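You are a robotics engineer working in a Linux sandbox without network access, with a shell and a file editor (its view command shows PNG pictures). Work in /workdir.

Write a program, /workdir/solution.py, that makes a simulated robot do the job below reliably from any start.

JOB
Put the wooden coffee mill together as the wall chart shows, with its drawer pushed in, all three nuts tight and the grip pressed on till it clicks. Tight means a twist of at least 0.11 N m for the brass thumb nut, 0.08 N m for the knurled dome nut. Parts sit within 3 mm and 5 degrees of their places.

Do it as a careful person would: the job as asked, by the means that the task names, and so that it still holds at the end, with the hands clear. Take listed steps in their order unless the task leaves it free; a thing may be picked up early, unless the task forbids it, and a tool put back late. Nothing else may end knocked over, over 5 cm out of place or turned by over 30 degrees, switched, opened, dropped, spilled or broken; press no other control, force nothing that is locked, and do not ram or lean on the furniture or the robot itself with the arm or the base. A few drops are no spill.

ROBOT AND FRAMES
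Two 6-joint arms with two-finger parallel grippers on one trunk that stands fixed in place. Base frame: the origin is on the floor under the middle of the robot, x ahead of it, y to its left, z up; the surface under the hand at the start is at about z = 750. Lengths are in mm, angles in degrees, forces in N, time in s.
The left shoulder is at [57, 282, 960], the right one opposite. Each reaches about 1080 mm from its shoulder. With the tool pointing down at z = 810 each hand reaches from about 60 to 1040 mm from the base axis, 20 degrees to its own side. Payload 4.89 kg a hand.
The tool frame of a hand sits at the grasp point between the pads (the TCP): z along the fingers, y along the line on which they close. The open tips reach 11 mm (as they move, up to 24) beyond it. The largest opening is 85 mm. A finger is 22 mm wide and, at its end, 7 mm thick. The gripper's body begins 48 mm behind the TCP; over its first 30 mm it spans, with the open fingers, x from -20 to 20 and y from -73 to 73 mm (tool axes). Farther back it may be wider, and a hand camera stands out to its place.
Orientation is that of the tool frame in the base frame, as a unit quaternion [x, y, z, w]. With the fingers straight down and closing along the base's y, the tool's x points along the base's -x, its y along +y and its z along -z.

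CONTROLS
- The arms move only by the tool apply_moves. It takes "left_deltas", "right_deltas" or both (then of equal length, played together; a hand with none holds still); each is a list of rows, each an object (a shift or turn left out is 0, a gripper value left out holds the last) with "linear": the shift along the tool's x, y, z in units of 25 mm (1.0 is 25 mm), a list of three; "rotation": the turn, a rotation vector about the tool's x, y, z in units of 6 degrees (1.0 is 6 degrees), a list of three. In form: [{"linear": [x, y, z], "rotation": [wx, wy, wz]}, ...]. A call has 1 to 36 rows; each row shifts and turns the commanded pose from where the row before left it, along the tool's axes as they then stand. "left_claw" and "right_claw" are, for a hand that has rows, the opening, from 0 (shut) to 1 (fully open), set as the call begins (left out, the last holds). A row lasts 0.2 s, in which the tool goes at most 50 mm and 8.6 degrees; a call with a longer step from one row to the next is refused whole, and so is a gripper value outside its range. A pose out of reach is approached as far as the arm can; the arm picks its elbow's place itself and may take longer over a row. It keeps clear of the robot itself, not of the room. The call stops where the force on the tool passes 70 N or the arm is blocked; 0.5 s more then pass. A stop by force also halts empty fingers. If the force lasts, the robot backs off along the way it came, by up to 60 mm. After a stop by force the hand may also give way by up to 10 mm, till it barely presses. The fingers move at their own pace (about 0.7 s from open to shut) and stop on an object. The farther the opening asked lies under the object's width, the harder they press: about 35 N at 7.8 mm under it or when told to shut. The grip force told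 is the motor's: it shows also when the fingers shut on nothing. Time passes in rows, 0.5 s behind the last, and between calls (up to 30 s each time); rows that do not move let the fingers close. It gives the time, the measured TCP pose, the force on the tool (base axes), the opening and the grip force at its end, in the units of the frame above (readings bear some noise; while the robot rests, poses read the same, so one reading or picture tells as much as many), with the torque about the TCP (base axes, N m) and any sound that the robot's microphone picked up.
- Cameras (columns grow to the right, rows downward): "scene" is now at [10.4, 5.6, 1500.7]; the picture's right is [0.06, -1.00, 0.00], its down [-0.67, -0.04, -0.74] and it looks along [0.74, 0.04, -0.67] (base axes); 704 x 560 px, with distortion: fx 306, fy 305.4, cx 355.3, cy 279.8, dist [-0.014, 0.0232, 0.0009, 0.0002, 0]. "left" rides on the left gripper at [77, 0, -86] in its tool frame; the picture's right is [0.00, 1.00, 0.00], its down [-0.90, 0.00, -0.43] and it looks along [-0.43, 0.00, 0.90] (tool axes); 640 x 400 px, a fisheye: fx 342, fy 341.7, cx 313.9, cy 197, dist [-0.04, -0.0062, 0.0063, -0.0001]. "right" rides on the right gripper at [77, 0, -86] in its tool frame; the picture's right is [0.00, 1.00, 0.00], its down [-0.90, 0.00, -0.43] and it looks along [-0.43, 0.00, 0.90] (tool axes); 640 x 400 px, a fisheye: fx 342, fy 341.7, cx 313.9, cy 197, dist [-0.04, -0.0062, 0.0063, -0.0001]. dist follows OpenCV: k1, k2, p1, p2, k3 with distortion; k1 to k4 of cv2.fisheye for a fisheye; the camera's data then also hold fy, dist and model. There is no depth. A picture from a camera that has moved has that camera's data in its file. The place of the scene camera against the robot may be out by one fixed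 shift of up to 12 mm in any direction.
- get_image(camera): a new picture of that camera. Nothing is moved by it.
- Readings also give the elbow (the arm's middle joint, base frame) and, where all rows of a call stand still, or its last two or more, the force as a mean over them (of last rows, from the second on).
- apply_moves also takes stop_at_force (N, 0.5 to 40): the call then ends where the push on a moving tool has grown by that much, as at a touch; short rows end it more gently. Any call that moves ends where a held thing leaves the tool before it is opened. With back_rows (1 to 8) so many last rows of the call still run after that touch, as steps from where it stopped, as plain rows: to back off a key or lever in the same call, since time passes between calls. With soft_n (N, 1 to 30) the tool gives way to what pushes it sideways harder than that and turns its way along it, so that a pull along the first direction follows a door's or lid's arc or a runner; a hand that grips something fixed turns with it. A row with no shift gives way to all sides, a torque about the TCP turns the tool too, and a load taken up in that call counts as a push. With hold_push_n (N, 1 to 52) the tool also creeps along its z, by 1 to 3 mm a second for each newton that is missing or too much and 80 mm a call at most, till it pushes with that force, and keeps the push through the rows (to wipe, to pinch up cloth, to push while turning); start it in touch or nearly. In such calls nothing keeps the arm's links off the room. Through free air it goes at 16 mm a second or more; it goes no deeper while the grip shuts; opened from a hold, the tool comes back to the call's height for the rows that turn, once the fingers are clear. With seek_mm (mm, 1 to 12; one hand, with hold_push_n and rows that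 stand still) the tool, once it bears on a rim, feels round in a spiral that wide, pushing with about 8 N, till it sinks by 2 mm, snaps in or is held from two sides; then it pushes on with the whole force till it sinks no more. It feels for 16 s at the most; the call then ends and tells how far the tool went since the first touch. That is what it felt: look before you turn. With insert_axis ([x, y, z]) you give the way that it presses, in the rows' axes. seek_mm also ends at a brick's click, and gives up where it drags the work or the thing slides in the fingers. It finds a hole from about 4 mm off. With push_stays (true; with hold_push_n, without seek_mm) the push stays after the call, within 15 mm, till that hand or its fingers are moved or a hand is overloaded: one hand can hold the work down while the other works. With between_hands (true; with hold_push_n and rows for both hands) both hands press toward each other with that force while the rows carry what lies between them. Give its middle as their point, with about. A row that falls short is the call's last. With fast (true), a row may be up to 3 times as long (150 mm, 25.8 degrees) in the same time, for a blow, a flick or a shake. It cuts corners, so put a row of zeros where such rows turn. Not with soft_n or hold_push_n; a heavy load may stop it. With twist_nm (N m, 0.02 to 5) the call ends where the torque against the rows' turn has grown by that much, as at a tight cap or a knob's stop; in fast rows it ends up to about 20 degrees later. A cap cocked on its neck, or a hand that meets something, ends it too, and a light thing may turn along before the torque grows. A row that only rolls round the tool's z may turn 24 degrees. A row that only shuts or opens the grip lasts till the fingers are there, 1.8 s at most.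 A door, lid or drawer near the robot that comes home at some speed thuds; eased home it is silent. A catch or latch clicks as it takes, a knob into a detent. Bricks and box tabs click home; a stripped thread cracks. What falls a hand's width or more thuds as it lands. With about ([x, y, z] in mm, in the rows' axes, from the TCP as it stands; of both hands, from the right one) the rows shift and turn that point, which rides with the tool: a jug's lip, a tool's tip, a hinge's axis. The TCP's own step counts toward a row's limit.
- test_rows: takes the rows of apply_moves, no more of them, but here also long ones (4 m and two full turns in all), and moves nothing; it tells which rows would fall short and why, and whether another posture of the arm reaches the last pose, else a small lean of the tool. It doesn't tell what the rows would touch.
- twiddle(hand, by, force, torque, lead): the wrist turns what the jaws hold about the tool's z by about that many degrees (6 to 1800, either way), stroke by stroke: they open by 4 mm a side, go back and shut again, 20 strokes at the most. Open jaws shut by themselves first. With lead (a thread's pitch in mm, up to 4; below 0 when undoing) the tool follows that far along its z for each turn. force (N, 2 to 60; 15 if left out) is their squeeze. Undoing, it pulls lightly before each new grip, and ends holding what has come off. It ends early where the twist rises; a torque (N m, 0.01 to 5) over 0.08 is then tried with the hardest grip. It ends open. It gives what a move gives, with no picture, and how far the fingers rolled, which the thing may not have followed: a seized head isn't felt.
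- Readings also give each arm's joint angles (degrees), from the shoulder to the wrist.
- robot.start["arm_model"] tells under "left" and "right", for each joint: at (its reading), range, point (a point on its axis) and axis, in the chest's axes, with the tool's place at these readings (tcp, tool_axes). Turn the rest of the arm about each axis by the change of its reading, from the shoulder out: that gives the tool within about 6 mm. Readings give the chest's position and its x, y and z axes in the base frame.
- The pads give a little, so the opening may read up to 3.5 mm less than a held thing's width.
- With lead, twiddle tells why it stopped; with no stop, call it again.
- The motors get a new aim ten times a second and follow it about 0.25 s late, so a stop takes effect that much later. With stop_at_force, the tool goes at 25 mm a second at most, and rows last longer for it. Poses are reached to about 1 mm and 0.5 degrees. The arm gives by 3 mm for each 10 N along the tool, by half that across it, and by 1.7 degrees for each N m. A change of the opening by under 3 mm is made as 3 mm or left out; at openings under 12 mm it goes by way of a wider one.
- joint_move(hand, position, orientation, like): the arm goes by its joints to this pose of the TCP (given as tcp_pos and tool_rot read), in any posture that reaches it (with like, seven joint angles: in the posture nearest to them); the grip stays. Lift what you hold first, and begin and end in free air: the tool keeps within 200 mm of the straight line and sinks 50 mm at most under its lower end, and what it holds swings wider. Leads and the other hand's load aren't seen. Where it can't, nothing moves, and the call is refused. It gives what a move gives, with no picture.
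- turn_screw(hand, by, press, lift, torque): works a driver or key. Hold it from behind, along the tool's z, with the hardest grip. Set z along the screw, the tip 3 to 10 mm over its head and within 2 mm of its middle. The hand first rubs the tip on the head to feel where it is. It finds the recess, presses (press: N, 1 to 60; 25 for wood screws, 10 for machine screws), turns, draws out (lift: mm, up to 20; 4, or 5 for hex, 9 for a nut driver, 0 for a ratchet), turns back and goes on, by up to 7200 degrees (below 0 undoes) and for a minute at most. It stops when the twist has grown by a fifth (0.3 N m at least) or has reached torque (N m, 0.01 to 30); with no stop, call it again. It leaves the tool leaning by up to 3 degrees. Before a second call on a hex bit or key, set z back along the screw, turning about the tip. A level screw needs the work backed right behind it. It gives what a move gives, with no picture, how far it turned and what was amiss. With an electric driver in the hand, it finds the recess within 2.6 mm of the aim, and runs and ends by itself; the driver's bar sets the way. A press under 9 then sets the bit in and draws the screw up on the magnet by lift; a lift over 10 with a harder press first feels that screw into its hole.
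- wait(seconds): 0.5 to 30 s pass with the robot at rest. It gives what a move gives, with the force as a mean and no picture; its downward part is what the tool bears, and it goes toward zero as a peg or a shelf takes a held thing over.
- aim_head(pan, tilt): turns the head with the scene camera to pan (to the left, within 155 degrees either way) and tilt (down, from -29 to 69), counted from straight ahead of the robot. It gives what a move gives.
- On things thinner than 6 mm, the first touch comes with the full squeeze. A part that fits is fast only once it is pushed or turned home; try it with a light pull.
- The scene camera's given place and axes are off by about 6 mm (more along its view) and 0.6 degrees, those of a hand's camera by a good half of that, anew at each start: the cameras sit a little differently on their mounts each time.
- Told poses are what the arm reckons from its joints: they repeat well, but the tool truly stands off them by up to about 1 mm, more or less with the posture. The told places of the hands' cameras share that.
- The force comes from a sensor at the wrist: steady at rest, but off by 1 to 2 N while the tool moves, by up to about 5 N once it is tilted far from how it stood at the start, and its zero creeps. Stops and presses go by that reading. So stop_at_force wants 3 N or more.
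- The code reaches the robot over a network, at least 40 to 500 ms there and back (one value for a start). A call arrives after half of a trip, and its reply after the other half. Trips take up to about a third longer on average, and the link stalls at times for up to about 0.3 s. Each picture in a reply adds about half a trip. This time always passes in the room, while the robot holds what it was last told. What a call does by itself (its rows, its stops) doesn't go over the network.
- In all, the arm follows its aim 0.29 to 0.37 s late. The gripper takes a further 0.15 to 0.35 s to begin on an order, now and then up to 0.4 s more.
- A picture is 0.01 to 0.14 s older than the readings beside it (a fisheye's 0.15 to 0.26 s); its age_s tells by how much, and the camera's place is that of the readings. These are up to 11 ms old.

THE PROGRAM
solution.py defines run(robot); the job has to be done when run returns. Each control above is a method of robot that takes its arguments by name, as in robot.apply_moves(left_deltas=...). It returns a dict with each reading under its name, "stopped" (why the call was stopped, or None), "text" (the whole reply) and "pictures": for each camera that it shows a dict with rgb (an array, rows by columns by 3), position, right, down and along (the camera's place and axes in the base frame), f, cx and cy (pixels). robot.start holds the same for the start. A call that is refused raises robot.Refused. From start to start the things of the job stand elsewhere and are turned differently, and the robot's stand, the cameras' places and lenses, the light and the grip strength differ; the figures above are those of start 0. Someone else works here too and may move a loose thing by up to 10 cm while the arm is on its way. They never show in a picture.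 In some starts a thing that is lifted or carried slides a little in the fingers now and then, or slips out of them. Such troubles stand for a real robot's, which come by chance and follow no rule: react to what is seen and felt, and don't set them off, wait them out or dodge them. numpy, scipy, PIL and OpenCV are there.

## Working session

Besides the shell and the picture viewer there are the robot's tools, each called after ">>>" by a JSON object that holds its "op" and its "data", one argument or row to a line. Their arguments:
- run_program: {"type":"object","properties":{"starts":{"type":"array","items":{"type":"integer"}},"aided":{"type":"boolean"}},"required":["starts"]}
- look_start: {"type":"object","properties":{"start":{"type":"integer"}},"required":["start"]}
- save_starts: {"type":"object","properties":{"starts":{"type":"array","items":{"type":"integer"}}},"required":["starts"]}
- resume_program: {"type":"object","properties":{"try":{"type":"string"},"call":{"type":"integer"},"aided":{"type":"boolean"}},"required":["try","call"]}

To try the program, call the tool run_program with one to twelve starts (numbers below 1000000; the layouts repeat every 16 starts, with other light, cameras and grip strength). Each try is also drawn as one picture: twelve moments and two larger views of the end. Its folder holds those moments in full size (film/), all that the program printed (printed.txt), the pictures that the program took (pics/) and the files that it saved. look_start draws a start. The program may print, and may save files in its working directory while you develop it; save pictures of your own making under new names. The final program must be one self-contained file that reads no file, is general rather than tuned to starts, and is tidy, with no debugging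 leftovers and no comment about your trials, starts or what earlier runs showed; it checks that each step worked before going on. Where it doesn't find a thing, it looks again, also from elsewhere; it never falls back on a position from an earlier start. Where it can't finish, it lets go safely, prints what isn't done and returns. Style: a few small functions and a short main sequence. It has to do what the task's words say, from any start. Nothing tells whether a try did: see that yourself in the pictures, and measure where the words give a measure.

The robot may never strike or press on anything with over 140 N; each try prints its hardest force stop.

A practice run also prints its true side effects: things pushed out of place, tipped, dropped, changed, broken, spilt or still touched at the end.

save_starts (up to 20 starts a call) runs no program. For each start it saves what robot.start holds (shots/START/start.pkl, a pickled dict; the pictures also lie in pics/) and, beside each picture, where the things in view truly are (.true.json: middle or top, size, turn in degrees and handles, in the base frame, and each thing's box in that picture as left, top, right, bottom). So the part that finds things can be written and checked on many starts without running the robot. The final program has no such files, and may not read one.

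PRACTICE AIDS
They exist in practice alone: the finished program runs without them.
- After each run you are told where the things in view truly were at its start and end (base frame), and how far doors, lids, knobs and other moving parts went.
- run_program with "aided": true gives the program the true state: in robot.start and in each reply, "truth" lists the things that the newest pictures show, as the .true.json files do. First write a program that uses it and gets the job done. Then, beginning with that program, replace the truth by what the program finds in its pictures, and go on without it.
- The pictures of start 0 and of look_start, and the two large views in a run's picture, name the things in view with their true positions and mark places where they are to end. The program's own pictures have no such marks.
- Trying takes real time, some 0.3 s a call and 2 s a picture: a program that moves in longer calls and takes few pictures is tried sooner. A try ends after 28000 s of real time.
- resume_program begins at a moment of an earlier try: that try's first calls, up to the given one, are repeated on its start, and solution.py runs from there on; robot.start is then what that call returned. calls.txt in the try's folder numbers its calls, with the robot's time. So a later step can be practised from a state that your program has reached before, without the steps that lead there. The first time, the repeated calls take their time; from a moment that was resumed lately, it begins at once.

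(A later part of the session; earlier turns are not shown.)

```bash
cd /workdir/dev; cat p9_job.py; cat build.sh x_debug.py x_fall.py x_tools.py lg.sh
```

```text
# ---------------------------------------------------------------- the steps of the job


def survey(bench):
    """Finds the mill, the trays and the parts."""
    views = [hand.look() for hand in bench.hands]
    travel(bench, bench.left, shift(480, 330, 1050) @ tool(0))
    for x, y in ((600, 0), (500, -120), (680, 60)):
        travel(bench, bench.right, shift(x, y, 1050) @ tool(0))
        views.append(bench.right.look())
        if bench.find_mill(views, (770, 0), 300):
            break
    else:
        raise Mishap('the mill is nowhere to be seen')
    bench.middle = shift(*bench.mill.pose[:3, 3])
    for height in (175, 230):
        views = bench.first_views = tour(bench, height)
        bench.trays = [find_tray(views[1]), find_tray(views[3])]
        if None not in bench.trays:
            break
    else:
        raise Mishap('a tray is nowhere to be seen')
    bench.find_mill(views, bench.mill.pose[:3, 3], 40)
    cells = bench.cells(bench.middle[:3, 3] - [45, 0, 0], 290, 2.5)
    by_ease = sorted(bench.parts, key=lambda part: (part.paint is STEEL, -part.shape.radius if part.width > 25 else 0))
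    for need, lies in ((SURE, 1), (LIKELY, None)):
        for part in by_ease:
            if part.pose is None:
                bench.find(part, views, cells[bench.laid_out(cells)], need, lies)
    bench.stands = [(stand, part.pose) for stand, shape in ((SOCKET, SPINDLE), (RIBS, BRIDGE))
                    for part in bench.parts if part.shape is shape and part.pose is not None]


def workplace(bench):
    """Where the mill is best worked on: drawn out from between the trays."""
    left, right = (carry(T, shape.hull) for shape, T in bench.trays)
    x = min(bench.mill.pose[0, 3], min(left[:, 0].min(), right[:, 0].min()) - 22)
    place = shift(x, (left[:, 1].min() + right[:, 1].max()) / 2, TABLE)
    while max(hand.stretch(place @ shift(z=250) @ DOWN) for hand in bench.hands) > .95:
        place = shift(-10) @ place
    return place


def clear_lane(bench, part):
    """Moves a part off the table before the mill."""
    x, y, z = carry(inv(workplace(bench)), carry(part.pose, part.shape.middle))
    if x > -250 and abs(y) < 125 and not bench.on_tray(part.pose[None, :3, 3])[0]:
        move_aside(bench, part)


def draw_mill_out(bench, mill):
    """Slides the mill to the workplace by its top plate, one finger in the hole."""
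    place = workplace(bench)
    hand = min(bench.hands, key=lambda hand: hand.stretch(mill.pose @ shift(z=160) @ DOWN))
    hold = shift(-39.5, 0, 73 + fingertip(41)) @ tool(-90 * hand.outward)
    park(bench, bench.other(hand))
    for _ in range(3):
        travel(bench, hand, mill.pose @ shift(z=70) @ hold, 56)
        if bench.check_mill(hand, hand.look()):
            if norm((mill.pose - place)[:3, 3]) < 20:
                return
            hand.move(mill.pose @ shift(z=20) @ hold, pace=20)
            if not hand.move(mill.pose @ hold, pace=4, stop_at_force=6):
                raise Mishap('the fingers met something on the mill')
            hand.fingers(0)
            if abs(hand.gap - 40) < 5:
                hand.move(place @ hold, pace=10)
                moved = hand.pose @ inv(hold)
                mill.pose = shift(*moved[:2, 3], TABLE) @ turn(z=heading(moved[:3, 0]))
            hand.fingers(56)
    raise Mishap('the mill could not be drawn out')


def look_at_front(bench, hand):
    park(bench, bench.other(hand))
    travel(bench, hand, bench.mill.pose @ shift(-140, 0, 130) @ tool(0, 20))
    view = hand.look()
    bench.check_mill(hand, view)
    return view


def drawer_gap(bench, hand, drawer):
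    """How far the drawer stands out of the mill."""
    view = look_at_front(bench, hand)
    home, others = bench.mill.pose @ drawer.seat, [(BODY, bench.mill.pose)]
    T, _ = best_shift(DRAWER, home, [view], np.outer(np.arange(-120, 2), home[:3, 0]), 1, others)
    T, score = fit(DRAWER, T, [view], [3, 1, 1, 0, 2, 2], others=others)
    if score < LIKELY:
        drawer.pose, drawer.fitted = T, None
        raise Mishap('the drawer is not in the mill')
    drawer.fitted = inv(bench.mill.pose) @ T
    return (drawer.seat - drawer.fitted)[0, 3]


def carry_drawer_in(bench, drawer):
    """Carries the drawer half way into the mill, which the hand hides meanwhile; returns the hand.

    It fits closely, so its far end is set on the sill first and then laid against one wall, a corner ahead."""
    def far_end_at(x, y, z, yaw=0):
        return bench.mill.pose @ shift(x, y, z) @ turn(z=yaw) @ shift(-92.5) @ inv(hand.held)

    look_at_front(bench, bench.nearer_hand(drawer.pose))
    hand = fetch(bench, drawer, [bench.mill.pose @ shift(-106, 0, 12)])
    beside = np.clip((inv(bench.mill.pose) @ hand.pose @ hand.held)[1, 3], -150, 150)
    bring(bench, hand, far_end_at(-88, beside, 15), land=False)
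    bring(bench, hand, far_end_at(-88, 3, 15))
    check_load(hand, hand.look())
    for place in ((-57.5, 3, 15), (-57.5, 3, 11.6), (-54, 3, 12.1, 6), (-54, -1.2, 12.1, 6), (-47, -1.2, 12.1), (-44, 0, 13)):
        hand.move(far_end_at(*place), pace=3)
    for _ in range(4):
        hand.move(far_end_at(-2, 0, 13), pace=2, stop_at_force=3.5)
        if norm((hand.pose - far_end_at(-2, 0, 13))[:3, 3]) < 5:
            release(hand, 0)
            hand.move(shift(-25, 0, 50) @ hand.aim, pace=15)
            return hand
    hand.move(far_end_at(-88, 0, 13), pace=8)
    raise Mishap('the drawer caught on the mill')


def slide_drawer_in(bench, drawer):
    """Puts the drawer into the mill, if it is not there yet, and pushes it home with the fingertips.

    They rise as they begin to push, to lift a front that has sagged."""
    def tips_at(x, z):
        return bench.mill.pose @ shift(x, 0, z) @ tool(0, 30) @ shift(z=-fingertip(0))

    hand = carry_drawer_in(bench, drawer) if drawer.fitted is None else bench.left
    for allowed in (1.8, 3, 3):
        gap = drawer_gap(bench, hand, drawer)
        if gap < allowed:
            return
        hand.move(tips_at(-104 - gap, 70), gap=0)
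        hand.move(tips_at(-104 - gap, 19), pace=12)
        if gap > 15:
            hand.move(tips_at(-93 - gap, 18), tips_at(-80 - gap, 30), pace=1.5)
        hand.move(tips_at(-86.5, 29), pace=3, stop_at_force=4)
        hand.move(shift(-15, 0, 30) @ hand.aim, pace=15, gap=OPEN)
    raise Mishap('the drawer does not go home')


def set_on(bench, part, force=4):
    """Fetches a part and sets it on its seat; returns the hand, open round it."""
    hand = fetch(bench, part, bench.mill.pose @ shift(z=part.proud) @ part.seat @ part.twins)
    for _ in range(2):
        if (find_thread if part.pitch else lower)(hand, line_up(bench, hand), force):
            release(hand, 0)
            return hand
        hand.move(shift(z=15) @ hand.aim, pace=5)
    raise Mishap(f'the {part.name} does not go on')


def stack(bench, part):
    """Sets a part on, lifts the hand off and makes sure by a look that the part is down."""
    if part.fitted is None:
        hand = set_on(bench, part)
        rise = headroom(bench, part, bench.mill.pose @ part.seat) + part.shape.hull[:, 2].max() + 12
        hand.move(shift(z=rise) @ hand.aim, pace=15)
        if not on_seat(bench, hand, part) or part.fitted is None:
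            raise Mishap(f'the {part.name} is not on its seat')


def over(bench, part, height, gap, yaw=0.):
    """The tool pose with the fingertips, that far apart, that high above a part's seat."""
    return shift(*carry(bench.mill.pose @ part.seat, [0, 0, height + fingertip(gap)])) @ tool(yaw)


def touch_top(bench, hand, part, yaw=0.):
    """Sets the shut fingertips on a part; returns how far it stands above its seat."""
    top = over(bench, part, part.shape.hull[:, 2].max(), 0, yaw)
    travel(bench, hand, shift(z=22) @ top, 0)
    hand.move(shift(z=-7) @ top, pace=2, stop_at_force=4)
    return hand.pose[2, 3] - top[2, 3]


def turn_nut(bench, hand, nut, torque, rounds):
    """Turns a nut down its thread, by 1000 degrees a round; tells whether the twist has reached the torque."""
    travel(bench, hand, over(bench, nut, 36, nut.width), nut.width + 10)
    bench.check_mill(hand, hand.look())
    hand.move(over(bench, nut, 30, nut.width), pace=8)
    for _ in range(rounds):
        hand.move(over(bench, nut, 7.5, nut.width), pace=4, stop_at_force=5)
        report = hand.twiddle(by=1000, lead=nut.pitch, torque=torque)
        if 'hold nothing' in report:
            nut.pose = nut.fitted = None
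            raise Mishap(f'the {nut.name} has come off')
        if 'torque asked' in report:
            return True
    return False


def check_nut(bench, hand, nut, tight):
    height = touch_top(bench, hand, nut)
    hand.move(shift(z=25) @ hand.aim, pace=10)
    if height > 3 or not tight:
        raise Mishap(f'the {nut.name} does not go down tight')


def start_thumb_nut(bench, nut):
    """Runs a nut down to just above the bridge, which would tip if one end were tightened alone."""
    stack(bench, nut)
    turn_nut(bench, free_hand_at(bench, nut), nut, .15, 2)


def tighten_thumb_nut(bench, nut):
    stack(bench, nut)
    hand = free_hand_at(bench, nut)
    check_nut(bench, hand, nut, turn_nut(bench, hand, nut, .15, 4))


def free_hand_at(bench, part):
    """The hand on the side of a part's seat, with the other one out of its way."""
    hand = bench.nearer_hand(bench.mill.pose @ part.seat)
    park(bench, bench.other(hand))
    return hand


def screw_dome_nut_on(bench, nut):
    """The left hand stops the spindle from turning: it pinches the setting wheel towards the left thumb nut."""
    left, right = bench.hands
    pinch = shift(8, 22.3, 146) @ tool(0, 80) @ shift(z=-fingertip(74))
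    stack(bench, nut)
    park(bench, left)
    travel(bench, right, over(bench, nut, 50, nut.width, 60), nut.width + 10)
    bench.check_mill(right, right.look())
    travel(bench, left, bench.mill.pose @ shift(-85) @ pinch, OPEN)
    try:
        left.move(bench.mill.pose @ pinch, pace=5, stop_at_force=5)
        left.fingers(0)
        if abs(left.gap - 72) > 5:
            raise Mishap('the setting wheel could not be held')
        tight = turn_nut(bench, right, nut, .14, 5)
    finally:
        left.fingers(OPEN)
        left.move(bench.mill.pose @ shift(-85) @ pinch, pace=15)
    check_nut(bench, right, nut, tight)


def find_crank(bench, hand, crank):
    """Looks down on the crank, which turns freely with the spindle; returns its heading on the mill."""
    nut, grip = bench.parts[-2:]
    travel(bench, hand, bench.mill.pose @ shift(10, -40, 260) @ tool(90), OPEN)
    view = hand.look()
    bench.check_mill(hand, view)
    shape = Shape(*CRANK.pieces, Lathe(DOME_NUT.pieces[0].outline, shift(z=9)),
                  *[Lathe(GRIP.pieces[0].outline, shift(68, 0, 5.7))] * (grip.fitted is not None))
    hub, others = bench.mill.pose @ shift(z=crank.seat[2, 3]), bench.things(crank, nut, grip)
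    T = max((best_shift(shape, hub @ turn(z=a), [view], np.zeros((1, 3)), 2, others) for a in range(-180, 180, 2)),
            key=lambda one: one[1])[0]
    T, score = fit(shape, T, [view], [1.5, 1.5, .5, 1, 1, 4], pivot=np.zeros(3), others=others)
    if score < LIKELY:
        raise Mishap('the crank does not show on the mill')
    crank.fitted = inv(bench.mill.pose) @ T
    grip.seat = crank.fitted @ shift(68, 0, 8.7)
    return heading(crank.fitted[:3, 0])


def point_crank(bench):
    """Turns the spindle by the dome nut until the crank points to the right, as on the chart."""
    hand, (crank, nut) = bench.right, bench.parts[-3:-1]
    park(bench, bench.left)
    for allowed in (1.5, 1.5, 2, 3, 4):
        off = wrap(-90 - find_crank(bench, hand, crank))
        if abs(off) < allowed:
            return
        hand.move(over(bench, nut, 40, nut.width, 20 - off / 2), gap=nut.width + 10)
        hand.move(over(bench, nut, 4, nut.width, 20 - off / 2), pace=5, stop_at_force=5)
        hand.fingers(0)
        hand.move(over(bench, nut, 4, nut.width, 20 + off / 2), pace=4)
        hand.fingers(nut.width + 10)
    raise Mishap('the crank does not point to the right')


def press_grip_on(bench, grip):
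    """Sets the grip on the crank's pin and presses on its top, harder and harder, till it snaps in."""
    def snapped():
        return 'snap' in bench.left.heard + bench.right.heard

    if grip.fitted is None:
        point_crank(bench)
        bench.left.heard = bench.right.heard = ''
        set_on(bench, grip, 12)
    hand = free_hand_at(bench, grip)
    there = abs(touch_top(bench, hand, grip, 45)) < 4.5
    for push in (15, 22, 30, 40, 52):
        if there and not snapped():
            hand.move(*[hand.aim] * 10, hold_push_n=push)
    hand.move(shift(z=25) @ hand.aim, pace=10)
    grip.fitted = grip.seat if there and snapped() else None
    point_crank(bench)
    if grip.fitted is None:
        raise Mishap('the grip has not clicked on')


def free_hands(bench):
    """Sets down what a hand still holds, and lifts the hands off the work."""
    for hand in bench.hands:
        if hand.load:
            travel(bench, bench.other(hand), bench.other(hand).home)
            put_aside(bench, hand)
        elif hand.gap < 60:
            hand.fingers(hand.gap + 9)


def persist(bench, step, part):
    """Does a step, trying again after a mishap."""
    for tries in range(8):
        try:
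            if tries:
                free_hands(bench)
            if part is not bench.mill and part.fitted is None and (tries or part.pose is None):
                look_for(bench, part)
            return step(bench, part)
        except Mishap as mishap:
            print('Mishap:', mishap)
    raise Mishap(f'giving up on the {part.name}')


def run(robot):
    bench = Bench(robot)
    drawer, spindle, ring, hopper, bridge, left_nut, right_nut, spacer, wheel, crank, dome_nut, grip = bench.parts
    steps = [*[(clear_lane, part) for part in bench.parts], (draw_mill_out, bench.mill), (slide_drawer_in, drawer),
             (stack, spindle), (stack, ring), (stack, hopper), (stack, bridge),
             (start_thumb_nut, left_nut), (start_thumb_nut, right_nut),
             (tighten_thumb_nut, right_nut), (tighten_thumb_nut, left_nut),
             (stack, spacer), (stack, wheel), (stack, crank), (screw_dome_nut_on, dome_nut),
             (press_grip_on, grip), (slide_drawer_in, drawer)]
    try:
        survey(bench)
        for step, part in steps:
            persist(bench, step, part)
        print('The coffee mill is put together.')
    except (Mishap, robot.Refused) as trouble:
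        print('Not done:', trouble)
    with suppress(Mishap, robot.Refused):
        free_hands(bench)
        for hand in bench.hands:
            travel(bench, hand, hand.home, OPEN)
#!/bin/bash
cd /workdir/dev
if [ "$1" = final ]; then cat p[1-9]*.py > ../solution.py; else cat p[1-9]*.py x_tools.py x_debug.py $1 > ../solution.py; fi
python3 -m py_compile ../solution.py && wc -l ../solution.py

def wrapf(name, before=None, after=None, owner=None):
    f = getattr(owner, name) if owner else globals()[name]
    def g(*a, **k):
        before and before(*a, **k); r = f(*a, **k); after and after(r, *a, **k); return r
    g.__name__ = name
    setattr(owner, name, g) if owner else globals().__setitem__(name, g)
B = [None]; FITS = []; FOUND = []
def terr(part, T):
    ts = [t for t in SPY[0].truth if t['name'] == TRUE[part.name]]
    if not ts or T is None: return ''
    c = carry(T, part.shape.middle); t = min(ts, key=lambda t: norm(c - t['centre']))
    return 'ERR %s%s (true z%s yaw %s tilt %s)' % ((c - t['centre']).round(1), ' lean %.0f' % lean(T) if lean(T) > .5 else '', t['foot_top_z'][0], t['yaw'], t['tilt'])
def shot(v, items, tag): overlay(v, items, 'o%03d_%s' % (SPY[0].pic, tag.replace(' ', '_')))
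wrapf('fit', after=lambda r, shape, T, views, *a, **k: (FITS.append((shape, r[0], r[1], None, T)), FITS.__delitem__(slice(4, -4))))
wrapf('search', after=lambda r, *a, **k: FOUND.__setitem__(slice(None), r))
def found(r, bench, part, views, cells, need, *a, **k):
    log('  find', part.name, r, 'need', need, [round(float(s), 2) for T, s in FOUND[:4]], P(part.pose if r else FOUND[0][0]), terr(part, part.pose if r else FOUND[0][0]))
    if part.astray:
        pickle.dump(dict(name=part.name, mill=bench.mill.pose, parts=[(p.pose, p.fitted) for p in bench.parts], views=[v.call for v in views], gaps=[v.gap for v in views], cells=cells.astype(np.float32), need=need, hunches=k.get('hunches', ()),
                         truth=[t for v in views for t in v.truth if t['name'] == TRUE[part.name]], result=r), open('f%03d_%d.pkl' % (SPY[0].n, len(cells)), 'wb'))
    if part.astray and len(views) > 1 and FOUND[0][0] is not None: shot(views[min(1, len(views) - 1)], [(part.shape, part.pose if r else FOUND[0][0])], 'far_' + part.name)
    if len(views) == 1 and FOUND[0][0] is not None: shot(views[0], [(part.shape, part.pose if r else FOUND[0][0])], 'find_' + part.name)
wrapf('find', after=found, owner=Bench)
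wrapf('find_mill', after=lambda r, b, *a, **k: log('  find_mill', r, [round(float(s), 2) for T, s in FOUND[:3]], P(b.mill.pose), terr(b.mill, b.mill.pose)), owner=Bench)
def checked_mill(r, b, hand, view):
    f = FITS[0]; log('  mill', r, '%.2f' % f[2], 'moved', (f[1] - f[4])[:2, 3], P(b.mill.pose), terr(b.mill, b.mill.pose))
    shot(view, ([(hand.load.shape, hand.pose @ hand.held)] if hand.load else []) + [(BODY, b.mill.pose)] + [(p.shape, b.mill.pose @ p.fitted) for p in b.parts if p.fitted is not None], 'mill')
wrapf('check_mill', before=lambda *a: FITS.clear(), after=checked_mill, owner=Bench)
def checked_load(r, hand, view):
    was = FITS[0][4]; d = inv(hand.pose) @ (hand.pose @ hand.held) @ inv(was) @ hand.pose; m = carry(inv(hand.pose) @ was, hand.load.shape.middle)
    log('  load', hand.load.name, r, [round(f[2], 2) for f in FITS], 'shift', carry(d, m) - m, 'turn', rotvec(d), 'gap', hand.gap, terr(hand.load, hand.pose @ hand.held))
    if not r or FITS[0][2] < .3: shot(view, [(hand.load.shape, hand.pose @ hand.held), (hand.load.shape, was)], 'load')
wrapf('check_load', before=lambda *a: FITS.clear(), after=checked_load)
wrapf('plan_grasp', after=lambda r, bench, hand, part, targets: log('  plan', part.name, hand.side, '%.1f' % r[1], *([H(r[0]), 'tips', carry(inv(part.pose) @ r[0], [0, 0, fingertip(part.width)])] if r[0] is not None else [])))
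wrapf('lower', after=lambda r, hand, goal, *a: log('  lower', r, H(goal), 'off', (hand.pose - goal)[:3, 3], 'F', hand.force))
wrapf('find_thread', after=lambda r, hand, goal, *a: log('  thread', r, H(goal), 'off', (hand.pose - goal)[:3, 3], 'F', hand.force))
def seated(r, bench, hand, part):
    f = FITS[-1]; log('  seated', part.name, r, part.fitted is not None, '%.2f' % f[2], P(inv(bench.mill.pose @ part.seat) @ f[1]), terr(part, bench.mill.pose @ part.seat))
wrapf('on_seat', after=seated)
wrapf('touch_top', after=lambda r, bench, hand, part, *a: log('  touch', part.name, '%.1f' % r))
wrapf('drawer_gap', after=lambda r, bench, hand, part: log('  gap %.1f' % r, '%.2f' % FITS[-1][2], terr(part, bench.mill.pose @ part.seat)))
STRAYS = {}
def strays(v, hand):
    for t in SPY[0].truth:
        if t['name'] not in TRUE.values():
            key = min([k for k in STRAYS if k[0] == t['name'] and norm(np.subtract(STRAYS[k], t['centre'])) < 20] or [(t['name'], len(STRAYS))], key=lambda k: norm(np.subtract(STRAYS.get(k, t['centre']), t['centre'])))
            if key in STRAYS and 1.5 < norm(np.subtract(STRAYS[key], t['centre'])) and 'ball' not in t['name']: log('  STRAY', t['name'], STRAYS[key], '->', t['centre'])
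            STRAYS[key] = t['centre']
wrapf('look', after=strays, owner=Hand)
wrapf('look', after=lambda v, hand: v.__dict__.update(call=SPY[0].n, gap=hand.gap, truth=SPY[0].truth), owner=Hand)
wrapf('put_aside', after=lambda r, bench, hand: log('  aside', H(hand.aim)))
wrapf('drag_out', before=lambda b, part: log('  DRAG', part.name, P(part.pose)), after=lambda r, b, part: log('  dragged', P(part.pose)))
COUNT, LOOKS, HOME = [0], [], [os.path.basename(os.getcwd()), None]
wrapf('look', after=lambda v, hand: LOOKS.append((v.pose, hand.side)), owner=Hand)
def begin(bench, step, part):
    B[0] = bench; COUNT[0] += 1
    if 'STATE' in globals(): HOME[:] = STATE['run'], STATE['views']
    elif HOME[1] is None: HOME[1] = [(side, k + 2, pose) for k, (pose, side) in enumerate(LOOKS) if any(v.pose is pose for v in bench.first_views)]
    if step is not clear_lane:
        log('STEP', step.__name__, part.name, 'wall %.0f' % (time.time() - T0))
        hs = [h.__dict__.pop('robot') for h in bench.hands]; fv = bench.first_views
        for v in fv: v.spread = {}
        try: pickle.dump(dict(n=SPY[0].n, count=COUNT[0] - 1, run=HOME[0], views=HOME[1], mill=bench.mill.pose, parts=[(p.pose, p.fitted, p.seat) for p in bench.parts], hands=[{k: v for k, v in h.__dict__.items() if k not in ('reply', 'load')} for h in bench.hands],
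                              trays=[(s.hull.max(0), T) for s, T in bench.trays], middle=bench.middle, stands=[T for s, T in bench.stands]), open('s%03d.pkl' % SPY[0].n, 'wb'))
        finally:
            for h, r in zip(bench.hands, hs): h.robot = r
wrapf('persist', before=begin)
_init = Mishap.__init__
def mishap(s, *a): _init(s, *a); log('MISHAP', *a, '| last fit %.2f' % FITS[-1][2] if FITS else '')
Mishap.__init__ = mishap
T0 = time.time()
_run = run
def run(robot):
    SPY[0] = Spy(robot)
    try: _run(SPY[0])
    finally: log('END wall %.0f cpu %.0f mem %.0f' % (time.time() - T0, time.process_time(), __import__('resource').getrusage(0).ru_maxrss / 1e3))
# ---- practice only: lets go of parts while they are carried, and skips the screwing
START = int(HOME[0].split('start')[1]); RNG = np.random.default_rng(START); BUDGET, ARMED, BROKEN = {}, [], []
def arm(bench, hand, goal, land=True):
    name = hand.load.name; BUDGET.setdefault(name, 1)
    if BUDGET[name] and sys._getframe(2).f_code.co_name != 'put_aside':
        BUDGET[name] -= 1
        if hand.load.shape.radius > 25 or RNG.random() < .3: return ARMED.append((hand, RNG.uniform(.15, .7)))
        a = np.radians(RNG.uniform(45, 125)); v = np.array([np.cos(a), np.sin(a) * hand.outward]); v = v / abs(v).max() * (63 + hand.load.shape.radius + RNG.uniform(0, 14))
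        now = carry(hand.aim @ hand.held, hand.load.shape.middle); spot = shift(*(bench.mill.pose[:2, 3] + v - now[:2])) @ hand.aim
        _bring(bench, hand, spot, land=False); hand.move(shift(z=8) @ spot, pace=4, stop_at_force=3); hand.move(shift(z=3) @ hand.aim)
        log('DROP', name, 'row corner', v, hand.aim[:3, 3]); hand.fingers(hand.load.width + 5); hand.give_up_load(); raise Mishap('the %s slipped' % name)
_bring = bring
def dropping(s, **k):
    call = Spy.__getattr__(s, 'apply_moves')
    if not ARMED: return call(**k)
    hand, share = ARMED.pop(); key, claw = hand.side + '_deltas', hand.side + '_claw'; rows = k[key]; cut = max(0, int(share * len(rows)))
    if cut: call(**{key: rows[:cut]})
    r = call(**{key: rows[cut:cut + 3], claw: min(1, (hand.load.width + 6) / 85)})
    log('DROP', hand.load.name, 'row', cut, 'of', len(rows), np.array(r[hand.side + '_tcp_pos']))
    return dict(call(**{key: [{}], claw: 0}), stopped='left')
def fake(bench, part):
    if part.seat is None: part.seat = bench.parts[-3].seat @ turn(z=-75) @ shift(68, 0, 8.7)
    hand = fetch(bench, part, bench.mill.pose @ shift(z=part.proud) @ part.seat @ part.twins)
    seats = bench.mill.pose @ shift(z=part.proud) @ part.seat @ part.twins
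    bring(bench, hand, seats[handiest(bench, hand, seats)] @ inv(hand.held), land=False)
    check_load(hand, hand.look())
    put_aside(bench, hand)
_persist2, DONE = persist, set()
def persist2(bench, step, part):
    if step in (clear_lane, draw_mill_out): return _persist2(bench, step, part)
    if part.name in DONE: return
    DONE.add(part.name)
    if step is not slide_drawer_in: step = fake if BROKEN or part.name == 'grip' else stack
    try: _persist2(bench, step, part); log('OK', part.name)
    except Mishap:
        log('FAILED', part.name)
        if part.name in ('spindle', 'bridge', 'spacer', 'setting wheel', 'crank', 'grinding ring', 'hopper'): BROKEN.append(part)
        with suppress(Mishap): free_hands(bench)
import sys
if START >= 200:
    wrapf('bring', before=arm); Spy.apply_moves = dropping; persist = persist2

# ---- development only
import pickle, os, time
np.set_printoptions(precision=1, suppress=True, linewidth=170)
class Spy:
    def __init__(s, robot, base=0):
        s.robot, s.start, s.n, s.last, s.t, s.truth = robot, robot.start, base, robot.start, 0, []
        s.Refused = robot.Refused
    def __getattr__(s, name):
        def call(**k):
            r = getattr(s.robot, name)(**k); s.n += 1; s.last = r; s.t = r.get('t', s.t)
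            if name == 'get_image': s.truth = r.get('truth', []); s.pic = s.n
            elif extra(r['text']):
                side = k.get('hand') or ('left' if 'left_deltas' in k else 'right')
                log('   ', name, {a: b for a, b in k.items() if 'deltas' not in a and a != 'insert_axis'}, np.array(r[side + '_tcp_pos']), 'F', np.array(r[side + '_force']), '|', extra(r['text']))
            return r
        return call
def extra(text):
    return ' / '.join(l for l in text.split('\n') if l.strip() and not l.startswith(('left_', 'right_', 'chest', 'head pan', 't:', 'left joints', 'right joints', 'stops so far'))).replace('the force on the tool changed by as much as was asked; the commanded pose now lies on the row\'s line, as far along as the tool got', 'touch').replace('; the commanded pose is now the measured one', '')[:400]
SPY = [None]
LOG = []
def log(*a):
    LOG.append(('#%d t%.0f ' % (SPY[0].n, SPY[0].t) if SPY[0] else '') + ' '.join(map(str, a)))
    with open('log.txt', 'a') as f: f.write(LOG[-1] + '\n')
def P(T): return 'None' if T is None else '%s%s' % (T[:3, 3].round(1), rotvec(T).round(1))
def H(T): return '%s y%.0f t%.0f' % (T[:3, 3].round(), wrap(heading(T[:3, 1]) - 90), np.degrees(np.arctan2(-T[2, 0], -T[2, 2])))
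def overlay(v, items, name, scale=2):
    im = cv2.resize((255 * np.clip(v.colour[..., ::-1] * .8, 0, 1) ** .65).astype(np.uint8), None, fx=scale, fy=scale, interpolation=cv2.INTER_CUBIC)
    for k, (s, T) in enumerate(items):
        for q in v.outline(s, T, [(a, b) for a, b in items if b is not T])[1]:
            cv2.circle(im, tuple(((q + .5) * scale - .5).round().astype(int)), 1, [(255, 0, 255), (255, 255, 0), (0, 255, 0)][min(k, 2)], -1)
    cv2.imwrite(name + '.jpg', im)
TRUE = {'body': 'coffee mill body', 'drawer': 'grounds drawer', 'bridge': 'black bridge', 'spindle': 'mill spindle', 'grinding ring': 'grinding ring', 'hopper': 'copper hopper',
        'spacer': 'white spacer', 'setting wheel': 'setting wheel', 'crank': 'mill crank', 'left thumb nut': 'brass thumb nut', 'right thumb nut': 'brass thumb nut', 'dome nut': 'knurled dome nut', 'grip': 'wooden crank grip'}
#!/bin/bash
# lg.sh run from to : compact log lines between two call numbers
awk -v a=$2 -v b=$3 '{n=substr($1,2)+0; if (n>=a && n<=b) print}' /workdir/runs/$1/log.txt | sed -e "s/{'hand'.*torque': \(0\.[0-9]*\)}/\1/" -e 's/the twist at the wrist rose to the torque asked for/TIGHT/' -e 's/apply_moves //' -e "s/'stop_at_force'/saf/" -e 's/stopped in row/row/' -e 's/  */ /g' | cut -c1-${4:-190}
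```

```bash
cd /workdir/dev; cat edit.py; cat /tmp/d2.py 2>/dev/null || cat d2.py; echo ------; cat plant.py; echo ------; cat rs.py; echo -----; cat off.py; echo ----; cat replay.py; ls ../runs | tail -30
```

```text
def sub(f, a, b, n=1):
    s=open('/workdir/dev/'+f).read(); assert s.count(a)>=1, (f,a); open('/workdir/dev/'+f,'w').write(s.replace(a,b) if n==0 else s.replace(a,b,n))
exec(open('/workdir/dev/rs.py').read())
def state(run, n):
    S = pickle.load(open(glob.glob('/workdir/runs/%s/f%03d_*.pkl' % (run, n))[0], 'rb')); b = bench_at(run, n); b.mill.pose = S['mill']
    for p, (pose, fitted) in zip(b.parts, S['parts']): p.pose, p.fitted = pose, fitted
    return b, [p for p in b.parts if p.name == S['name']][0]
DRAG = []
park = lambda *a: None
def travel(bench, hand, goal, *a): hand.aim = goal; DRAG.append((hand.side, H(goal)))
Hand.move = lambda *a, **k: False
if __name__ == '__main__':
  for run, n in (('032_start305', 751), ('032_start305', 1102), ('032_start303', 168), ('032_start301', 149), ('032_start305', 440), ('032_start301', 1097), ('032_start301', 453)):
    try: b, part = state(run, n)
    except IndexError: print(run, n, 'none'); continue
    was = part.pose; t0 = time.time()
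    print(run, n, part.name, (carry(was, part.shape.middle) - b.mill.pose[:3, 3]).round(), 'lean %.0f' % lean(was), [round(plan_grasp(b, h, part, rests_aside(b, h, part))[1]) if np.isfinite(plan_grasp(b, h, part, rests_aside(b, h, part))[1]) else 'inf' for h in b.hands], end=' ')
    if 'way_out' in globals(): print('way', way_out(b, part)[:2, 3], end=' ')
    DRAG.clear(); t0 = time.time(); drag_out(b, part); print(DRAG, (part.pose - was)[:2, 3], '%.1fs' % (time.time() - t0))
------
"""Plans the fetching of dropped parts with perfect sight."""
exec(open('/workdir/dev/rs.py').read())
import multiprocessing, resource
RUNS = ['030_start109', '030_start110']
def steps(run):
    out = {}
    for l in open('/workdir/runs/%s/log.txt' % run):
        if ' STEP ' in l: out.setdefault(l.split(' STEP ')[1].split(' wall')[0].split(' ', 1)[1], int(l.split()[0][1:]))
    return out
DRAG = []
park = lambda *a: None
def travel(bench, hand, goal, *a): hand.aim = goal; DRAG.append(goal)
Hand.move = lambda *a, **k: False
def one(seed):
    rng = np.random.default_rng(seed); run = RUNS[seed % 2]; S = steps(run); name = [p.name for p in mill_parts()][seed // 2 % 12]
    b = bench_at(run, S[name]); part = [p for p in b.parts if p.name == name][0]; home = carry(part.pose, part.shape.middle); m = b.mill.pose[:3, 3]
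    if part.seat is None: part.seat = b.parts[-3].seat @ turn(z=-75) @ shift(68, 0, 8.7)
    tilt = rng.choice(part.lies); rests = part.resting([tilt])
    for _ in range(200):
        c = home + rng.uniform(0, .8) * (m - home) + np.r_[rng.normal(0, 40, 2), 0]; cell = b.cells(c, 0, 1)[0]
        T = shift(*cell) @ turn(z=rng.uniform(0, 360)) @ rests[0]; corner = c[:2] - 350
        h = relief(b.things(part) + b.stands, corner); mine = relief([(part.shape, T)], corner) > TABLE
        if h[mine].max() < cell[2] + 1 and b.known_ground(cell[None])[0]: break
    part.pose = T; out = []; t0 = time.time()
    targets = [b.mill.pose @ shift(-106, 0, 12)] if name == 'drawer' else b.mill.pose @ shift(z=part.proud) @ part.seat @ part.twins
    res = 'LOOP'
    for k in range(6):
        hand = b.nearer_hand(part.pose); g, c = plan_grasp(b, hand, part, targets)
        if c <= TOO_HARD: out.append('%.0f' % c); res = 'ok'; break
        for h in (hand, b.other(hand)):
            g, c = plan_grasp(b, h, part, rests_aside(b, h, part))
            if c <= TOO_HARD: break
        else:
            was = part.pose; DRAG.clear(); drag_out(b, part)
            if DRAG: out.append('drag%s' % (part.pose - was)[:2, 3].round().astype(int)); continue
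            res = 'NOWAY'; grips, cost = holds(part); picks = level(part) @ part.twins[:, None] @ grips
            for h in b.hands:
                c = cost + hindrance(b, h, part, picks); out.append('%s pick %.0f %s' % (h.side[0], c.min(), H(picks.reshape(-1, 4, 4)[c.argmin()]).split(']')[1]))
            out.append('axis %.0f' % heading(T[:3, 2 * (part.round)])); break
        h.load, h.held = part, inv(g) @ level(part); part.pose = None; ts = rests_aside(b, h, part); T = ts[handiest(b, h, ts)]; h.load = None
        if any(abs(abs(t) - lean(T)) < .5 for t in part.topples) and part.shape is not RING: T = shift(*T[:2, 3], TABLE) @ turn(z=heading(T[:3, 0]))
        part.pose = shift(z=TABLE - part.shape.bottom(T)) @ T
        out.append('%s%.0f>%.0f' % (h.side[0], c, lean(part.pose)))
    return '%3d %-5s %-8s tilt %3d at %s %s %.0fs %dMB' % (seed, res, name.split()[-1] if 'thumb' not in name else 'thumb', tilt, (cell - m).round().astype(int), ' '.join(out), time.time() - t0, resource.getrusage(0).ru_maxrss / 1e3)
if __name__ == '__main__':
    cv2.setNumThreads(1)
    with multiprocessing.Pool(2) as pool, open(sys.argv[1], 'w') as o:
        for r in pool.imap(one, eval(sys.argv[2])): print(r, file=o, flush=True)
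------
"""Rebuilds the bench of a run at a pickled step."""
exec(open('/workdir/dev/off.py').read())
def trays_of(S):
    out = []
    for (x, y, z), T in S['trays']:
        rims = [Box([s * (x - 3.5), -y, 0], [s * x, y, RIM - TABLE]) for s in (-1, 1)] + [Box([-x, s * (y - 3.5), 0], [x, s * y, RIM - TABLE]) for s in (-1, 1)]
        out.append((Shape(Box([-x, -y, 0], [x, y, TRAY - TABLE]), *rims), T))
    return out
def bench_at(run, call):
    f = [f for f in sorted(glob.glob('/workdir/runs/%s/s[0-9]*.pkl' % run), key=lambda f: int(f.split('/s')[-1][:-4])) if int(f.split('/s')[-1][:-4]) <= call][-1]
    S = pickle.load(open(f, 'rb')); b = Bench.__new__(Bench); b.mill, b.parts = Part('body', BODY, WOOD, twins=[0]), mill_parts(); b.bumps = []
    b.mill.pose, b.middle, b.trays = S['mill'], S['middle'], trays_of(S); b.stands = list(zip((SOCKET, RIBS), S.get('stands', [])))
    for p, (pose, fitted, seat) in zip(b.parts, S['parts']): p.pose, p.fitted, p.seat = pose, fitted, seat
    b.hands = []
    for d in S['hands']:
        h = Hand.__new__(Hand); h.__dict__.update(d); h.load = None; b.hands.append(h)
    b.left, b.right = b.hands
    if numbers(run): b.first_views = [view_of(run, numbers(run)[k - 2]) for side, k, pose in S['views']]
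    else:
        class Bare:
            painted = lambda *a: None
            pick = lambda s, im, p: np.ones(p.shape[:-1])
        b.first_views = [Bare()]
    return b
def part_of(b, name): return [p for p in b.parts if name in p.name][0]
-----
"""Offline helpers: rebuild views of a run."""
import glob, json, sys, time, re
for f in sorted(glob.glob('/workdir/dev/p[1-9]*.py')) + ['/workdir/dev/x_tools.py']: exec(compile(open(f).read(), f, 'exec'))
_s = pickle.load(open('/workdir/shots/0/start.pkl', 'rb'))
def campose(p):
    T = shift(*p['position']); T[:3, :3] = Rotation.from_matrix(np.column_stack([p[k] for k in ('right', 'down', 'along')])).as_matrix(); return T
_T = shift(*_s['left_tcp_pos']); _T[:3, :3] = Rotation.from_quat(_s['left_tool_rot']).as_matrix()
NOMINAL = inv(_T) @ campose(_s['pictures']['left'])
def picture(run, n, side=None):
    f = glob.glob('/workdir/runs/%s/pics/%03d_%s.png' % (run, n, side or '[lr]*'))[0]
    p = json.load(open(f[:-4] + '.json')); p['rgb'] = cv2.imread(f)[..., ::-1].copy(); p['side'] = f.split('_')[-1][:-4]; return p
HANDS = {}
def hand_of(run, side):
    if (run, side) not in HANDS:
        h = Hand.__new__(Hand); p = picture(run, 0, side); h.pose = campose(p) @ inv(NOMINAL); h.calibrate(p); h.side, h.outward, h.load = side, 1 if side == 'left' else -1, None; HANDS[run, side] = h
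    return HANDS[run, side]
def view_of(run, n, gap=85):
    p = picture(run, n); h = hand_of(run, p['side']); h.pose = campose(p) @ inv(NOMINAL)
    v = View(p, h.pose @ h.mount, h.white, [(mirrored(finger_boxes(gap)), h.pose)]); v.tool = h.pose; return v
def numbers(run): return sorted({int(os.path.basename(f).split('_')[0]) for f in glob.glob('/workdir/runs/%s/pics/*_[lr]*.png' % run)} - {0})
def pic(run, call):
    """The picture number of a get_image call."""
    calls = [int(l.split()[0]) for l in open('/workdir/runs/%s/calls.txt' % run) if 'get_image' in l]
    return numbers(run)[calls.index(call)]
----
"""replay.py out pattern... : runs the saved astray searches again with the present code."""
exec(open('/workdir/dev/rs.py').read())
def load(f):
    run = f.split('/')[-2]; n = int(os.path.basename(f)[1:].split('_')[0]); S = pickle.load(open(f, 'rb')); b = bench_at(run, n)
    b.mill.pose = S['mill']
    for p, (pose, fitted) in zip(b.parts, S['parts']): p.pose, p.fitted = pose, fitted
    part = [p for p in b.parts if p.name == S['name']][0]; part.astray = True
    return run, n, S, b, part, [view_of(run, pic(run, c), g) for c, g in zip(S['views'], S['gaps'])]
def truth_of(S, b, part):
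    ts = S['truth']
    if part.pitch == 1.:
        twin = [p for p in b.parts if p.pitch == 1. and p is not part][0]; T = twin.pose if twin.fitted is None else b.mill.pose @ twin.fitted
        if T is not None: ts = [t for t in ts if norm(carry(T, twin.shape.middle) - t['centre']) > 12]
    return ts[-1] if ts else None
def show(part, T, s, t):
    return '%.2f:%s/%.0f' % (s, 'None' if T is None else str((carry(T, part.shape.middle) - t['centre']).round().astype(int)).replace('  ', ' '), -1 if T is None else lean(T))
FOUND = []; _search = search
def search(*a, **k): r = _search(*a, **k); FOUND.append(r); return r
def one(f):
    run, n, S, b, part, views = load(f); t = truth_of(S, b, part)
    if t is None: return None
    t0 = time.time(); FOUND.clear(); r = REPLAY(b, part, views, S)
    off = (np.array(t['centre']) - b.mill.pose[:3, 3]).round().astype(int)
    ok = r and norm(carry(part.pose, part.shape.middle) - t['centre']) < 6
    top = sorted([x for F in FOUND for x in F], key=lambda x: -x[1])
    return '%s %4d %-8s v%d %s true %s tilt %3d | %s | %.0fs' % (run[-3:], n, part.name.split()[-1] if part.pitch != 1 else 'thumb', len(views), 'ok  ' if ok else 'BAD ' if r else 'none', off, t['tilt'], ' '.join(show(part, T, s, t) for T, s in top[:3]), time.time() - t0)
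def REPLAY(b, part, views, S):
    cells = S['cells'].astype(float); cells[(abs(carry(inv(b.mill.pose), cells)[:, :2]) < 60).all(1), 2] = PLATE
    return b.find(part, views, cells, S['need'], hunches=S['hunches'])
def firsts():
    """The first near search after each drop."""
    out = []
    for d in [os.path.dirname(f) for f in sorted(glob.glob('/workdir/runs/03*/calls.txt'))]:
        L = open(d + '/log.txt').read().split('\n'); fs = sorted(glob.glob(d + '/f[0-9]*.pkl'), key=lambda f: int(os.path.basename(f)[1:].split('_')[0]))
        for l in L:
            if 'slipped' in l:
                n = int(l.split()[0][1:]); out += [f for f in fs if n < int(os.path.basename(f)[1:].split('_')[0]) < n + 25 and 1000 < int(f.split('_')[-1][:-4]) < 12000][:1]
    return sorted(set(out))
if __name__ == '__main__':
    cv2.setNumThreads(1)
    fs = firsts() if sys.argv[2] == 'firsts' else [f for p in sys.argv[2:] for f in sorted(glob.glob('/workdir/runs/030_start' + p))]
    with multiprocessing.Pool(2) as pool, open(sys.argv[1], 'w') as o:
        for r in pool.imap(one, fs):
            if r: print(r, file=o, flush=True)
027_start116
027_start123
028_start111
029_start108
029_start109
029_start110
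029_start200
029_start201
029_start202
029_start203
029_start204
029_start205
029_start206
029_start207
030_start108
030_start109
030_start110
030_start208
030_start209
030_start210
030_start211
030_start212
030_start213
031_start108
032_start300
032_start301
032_start302
032_start303
032_start304
032_start305
```

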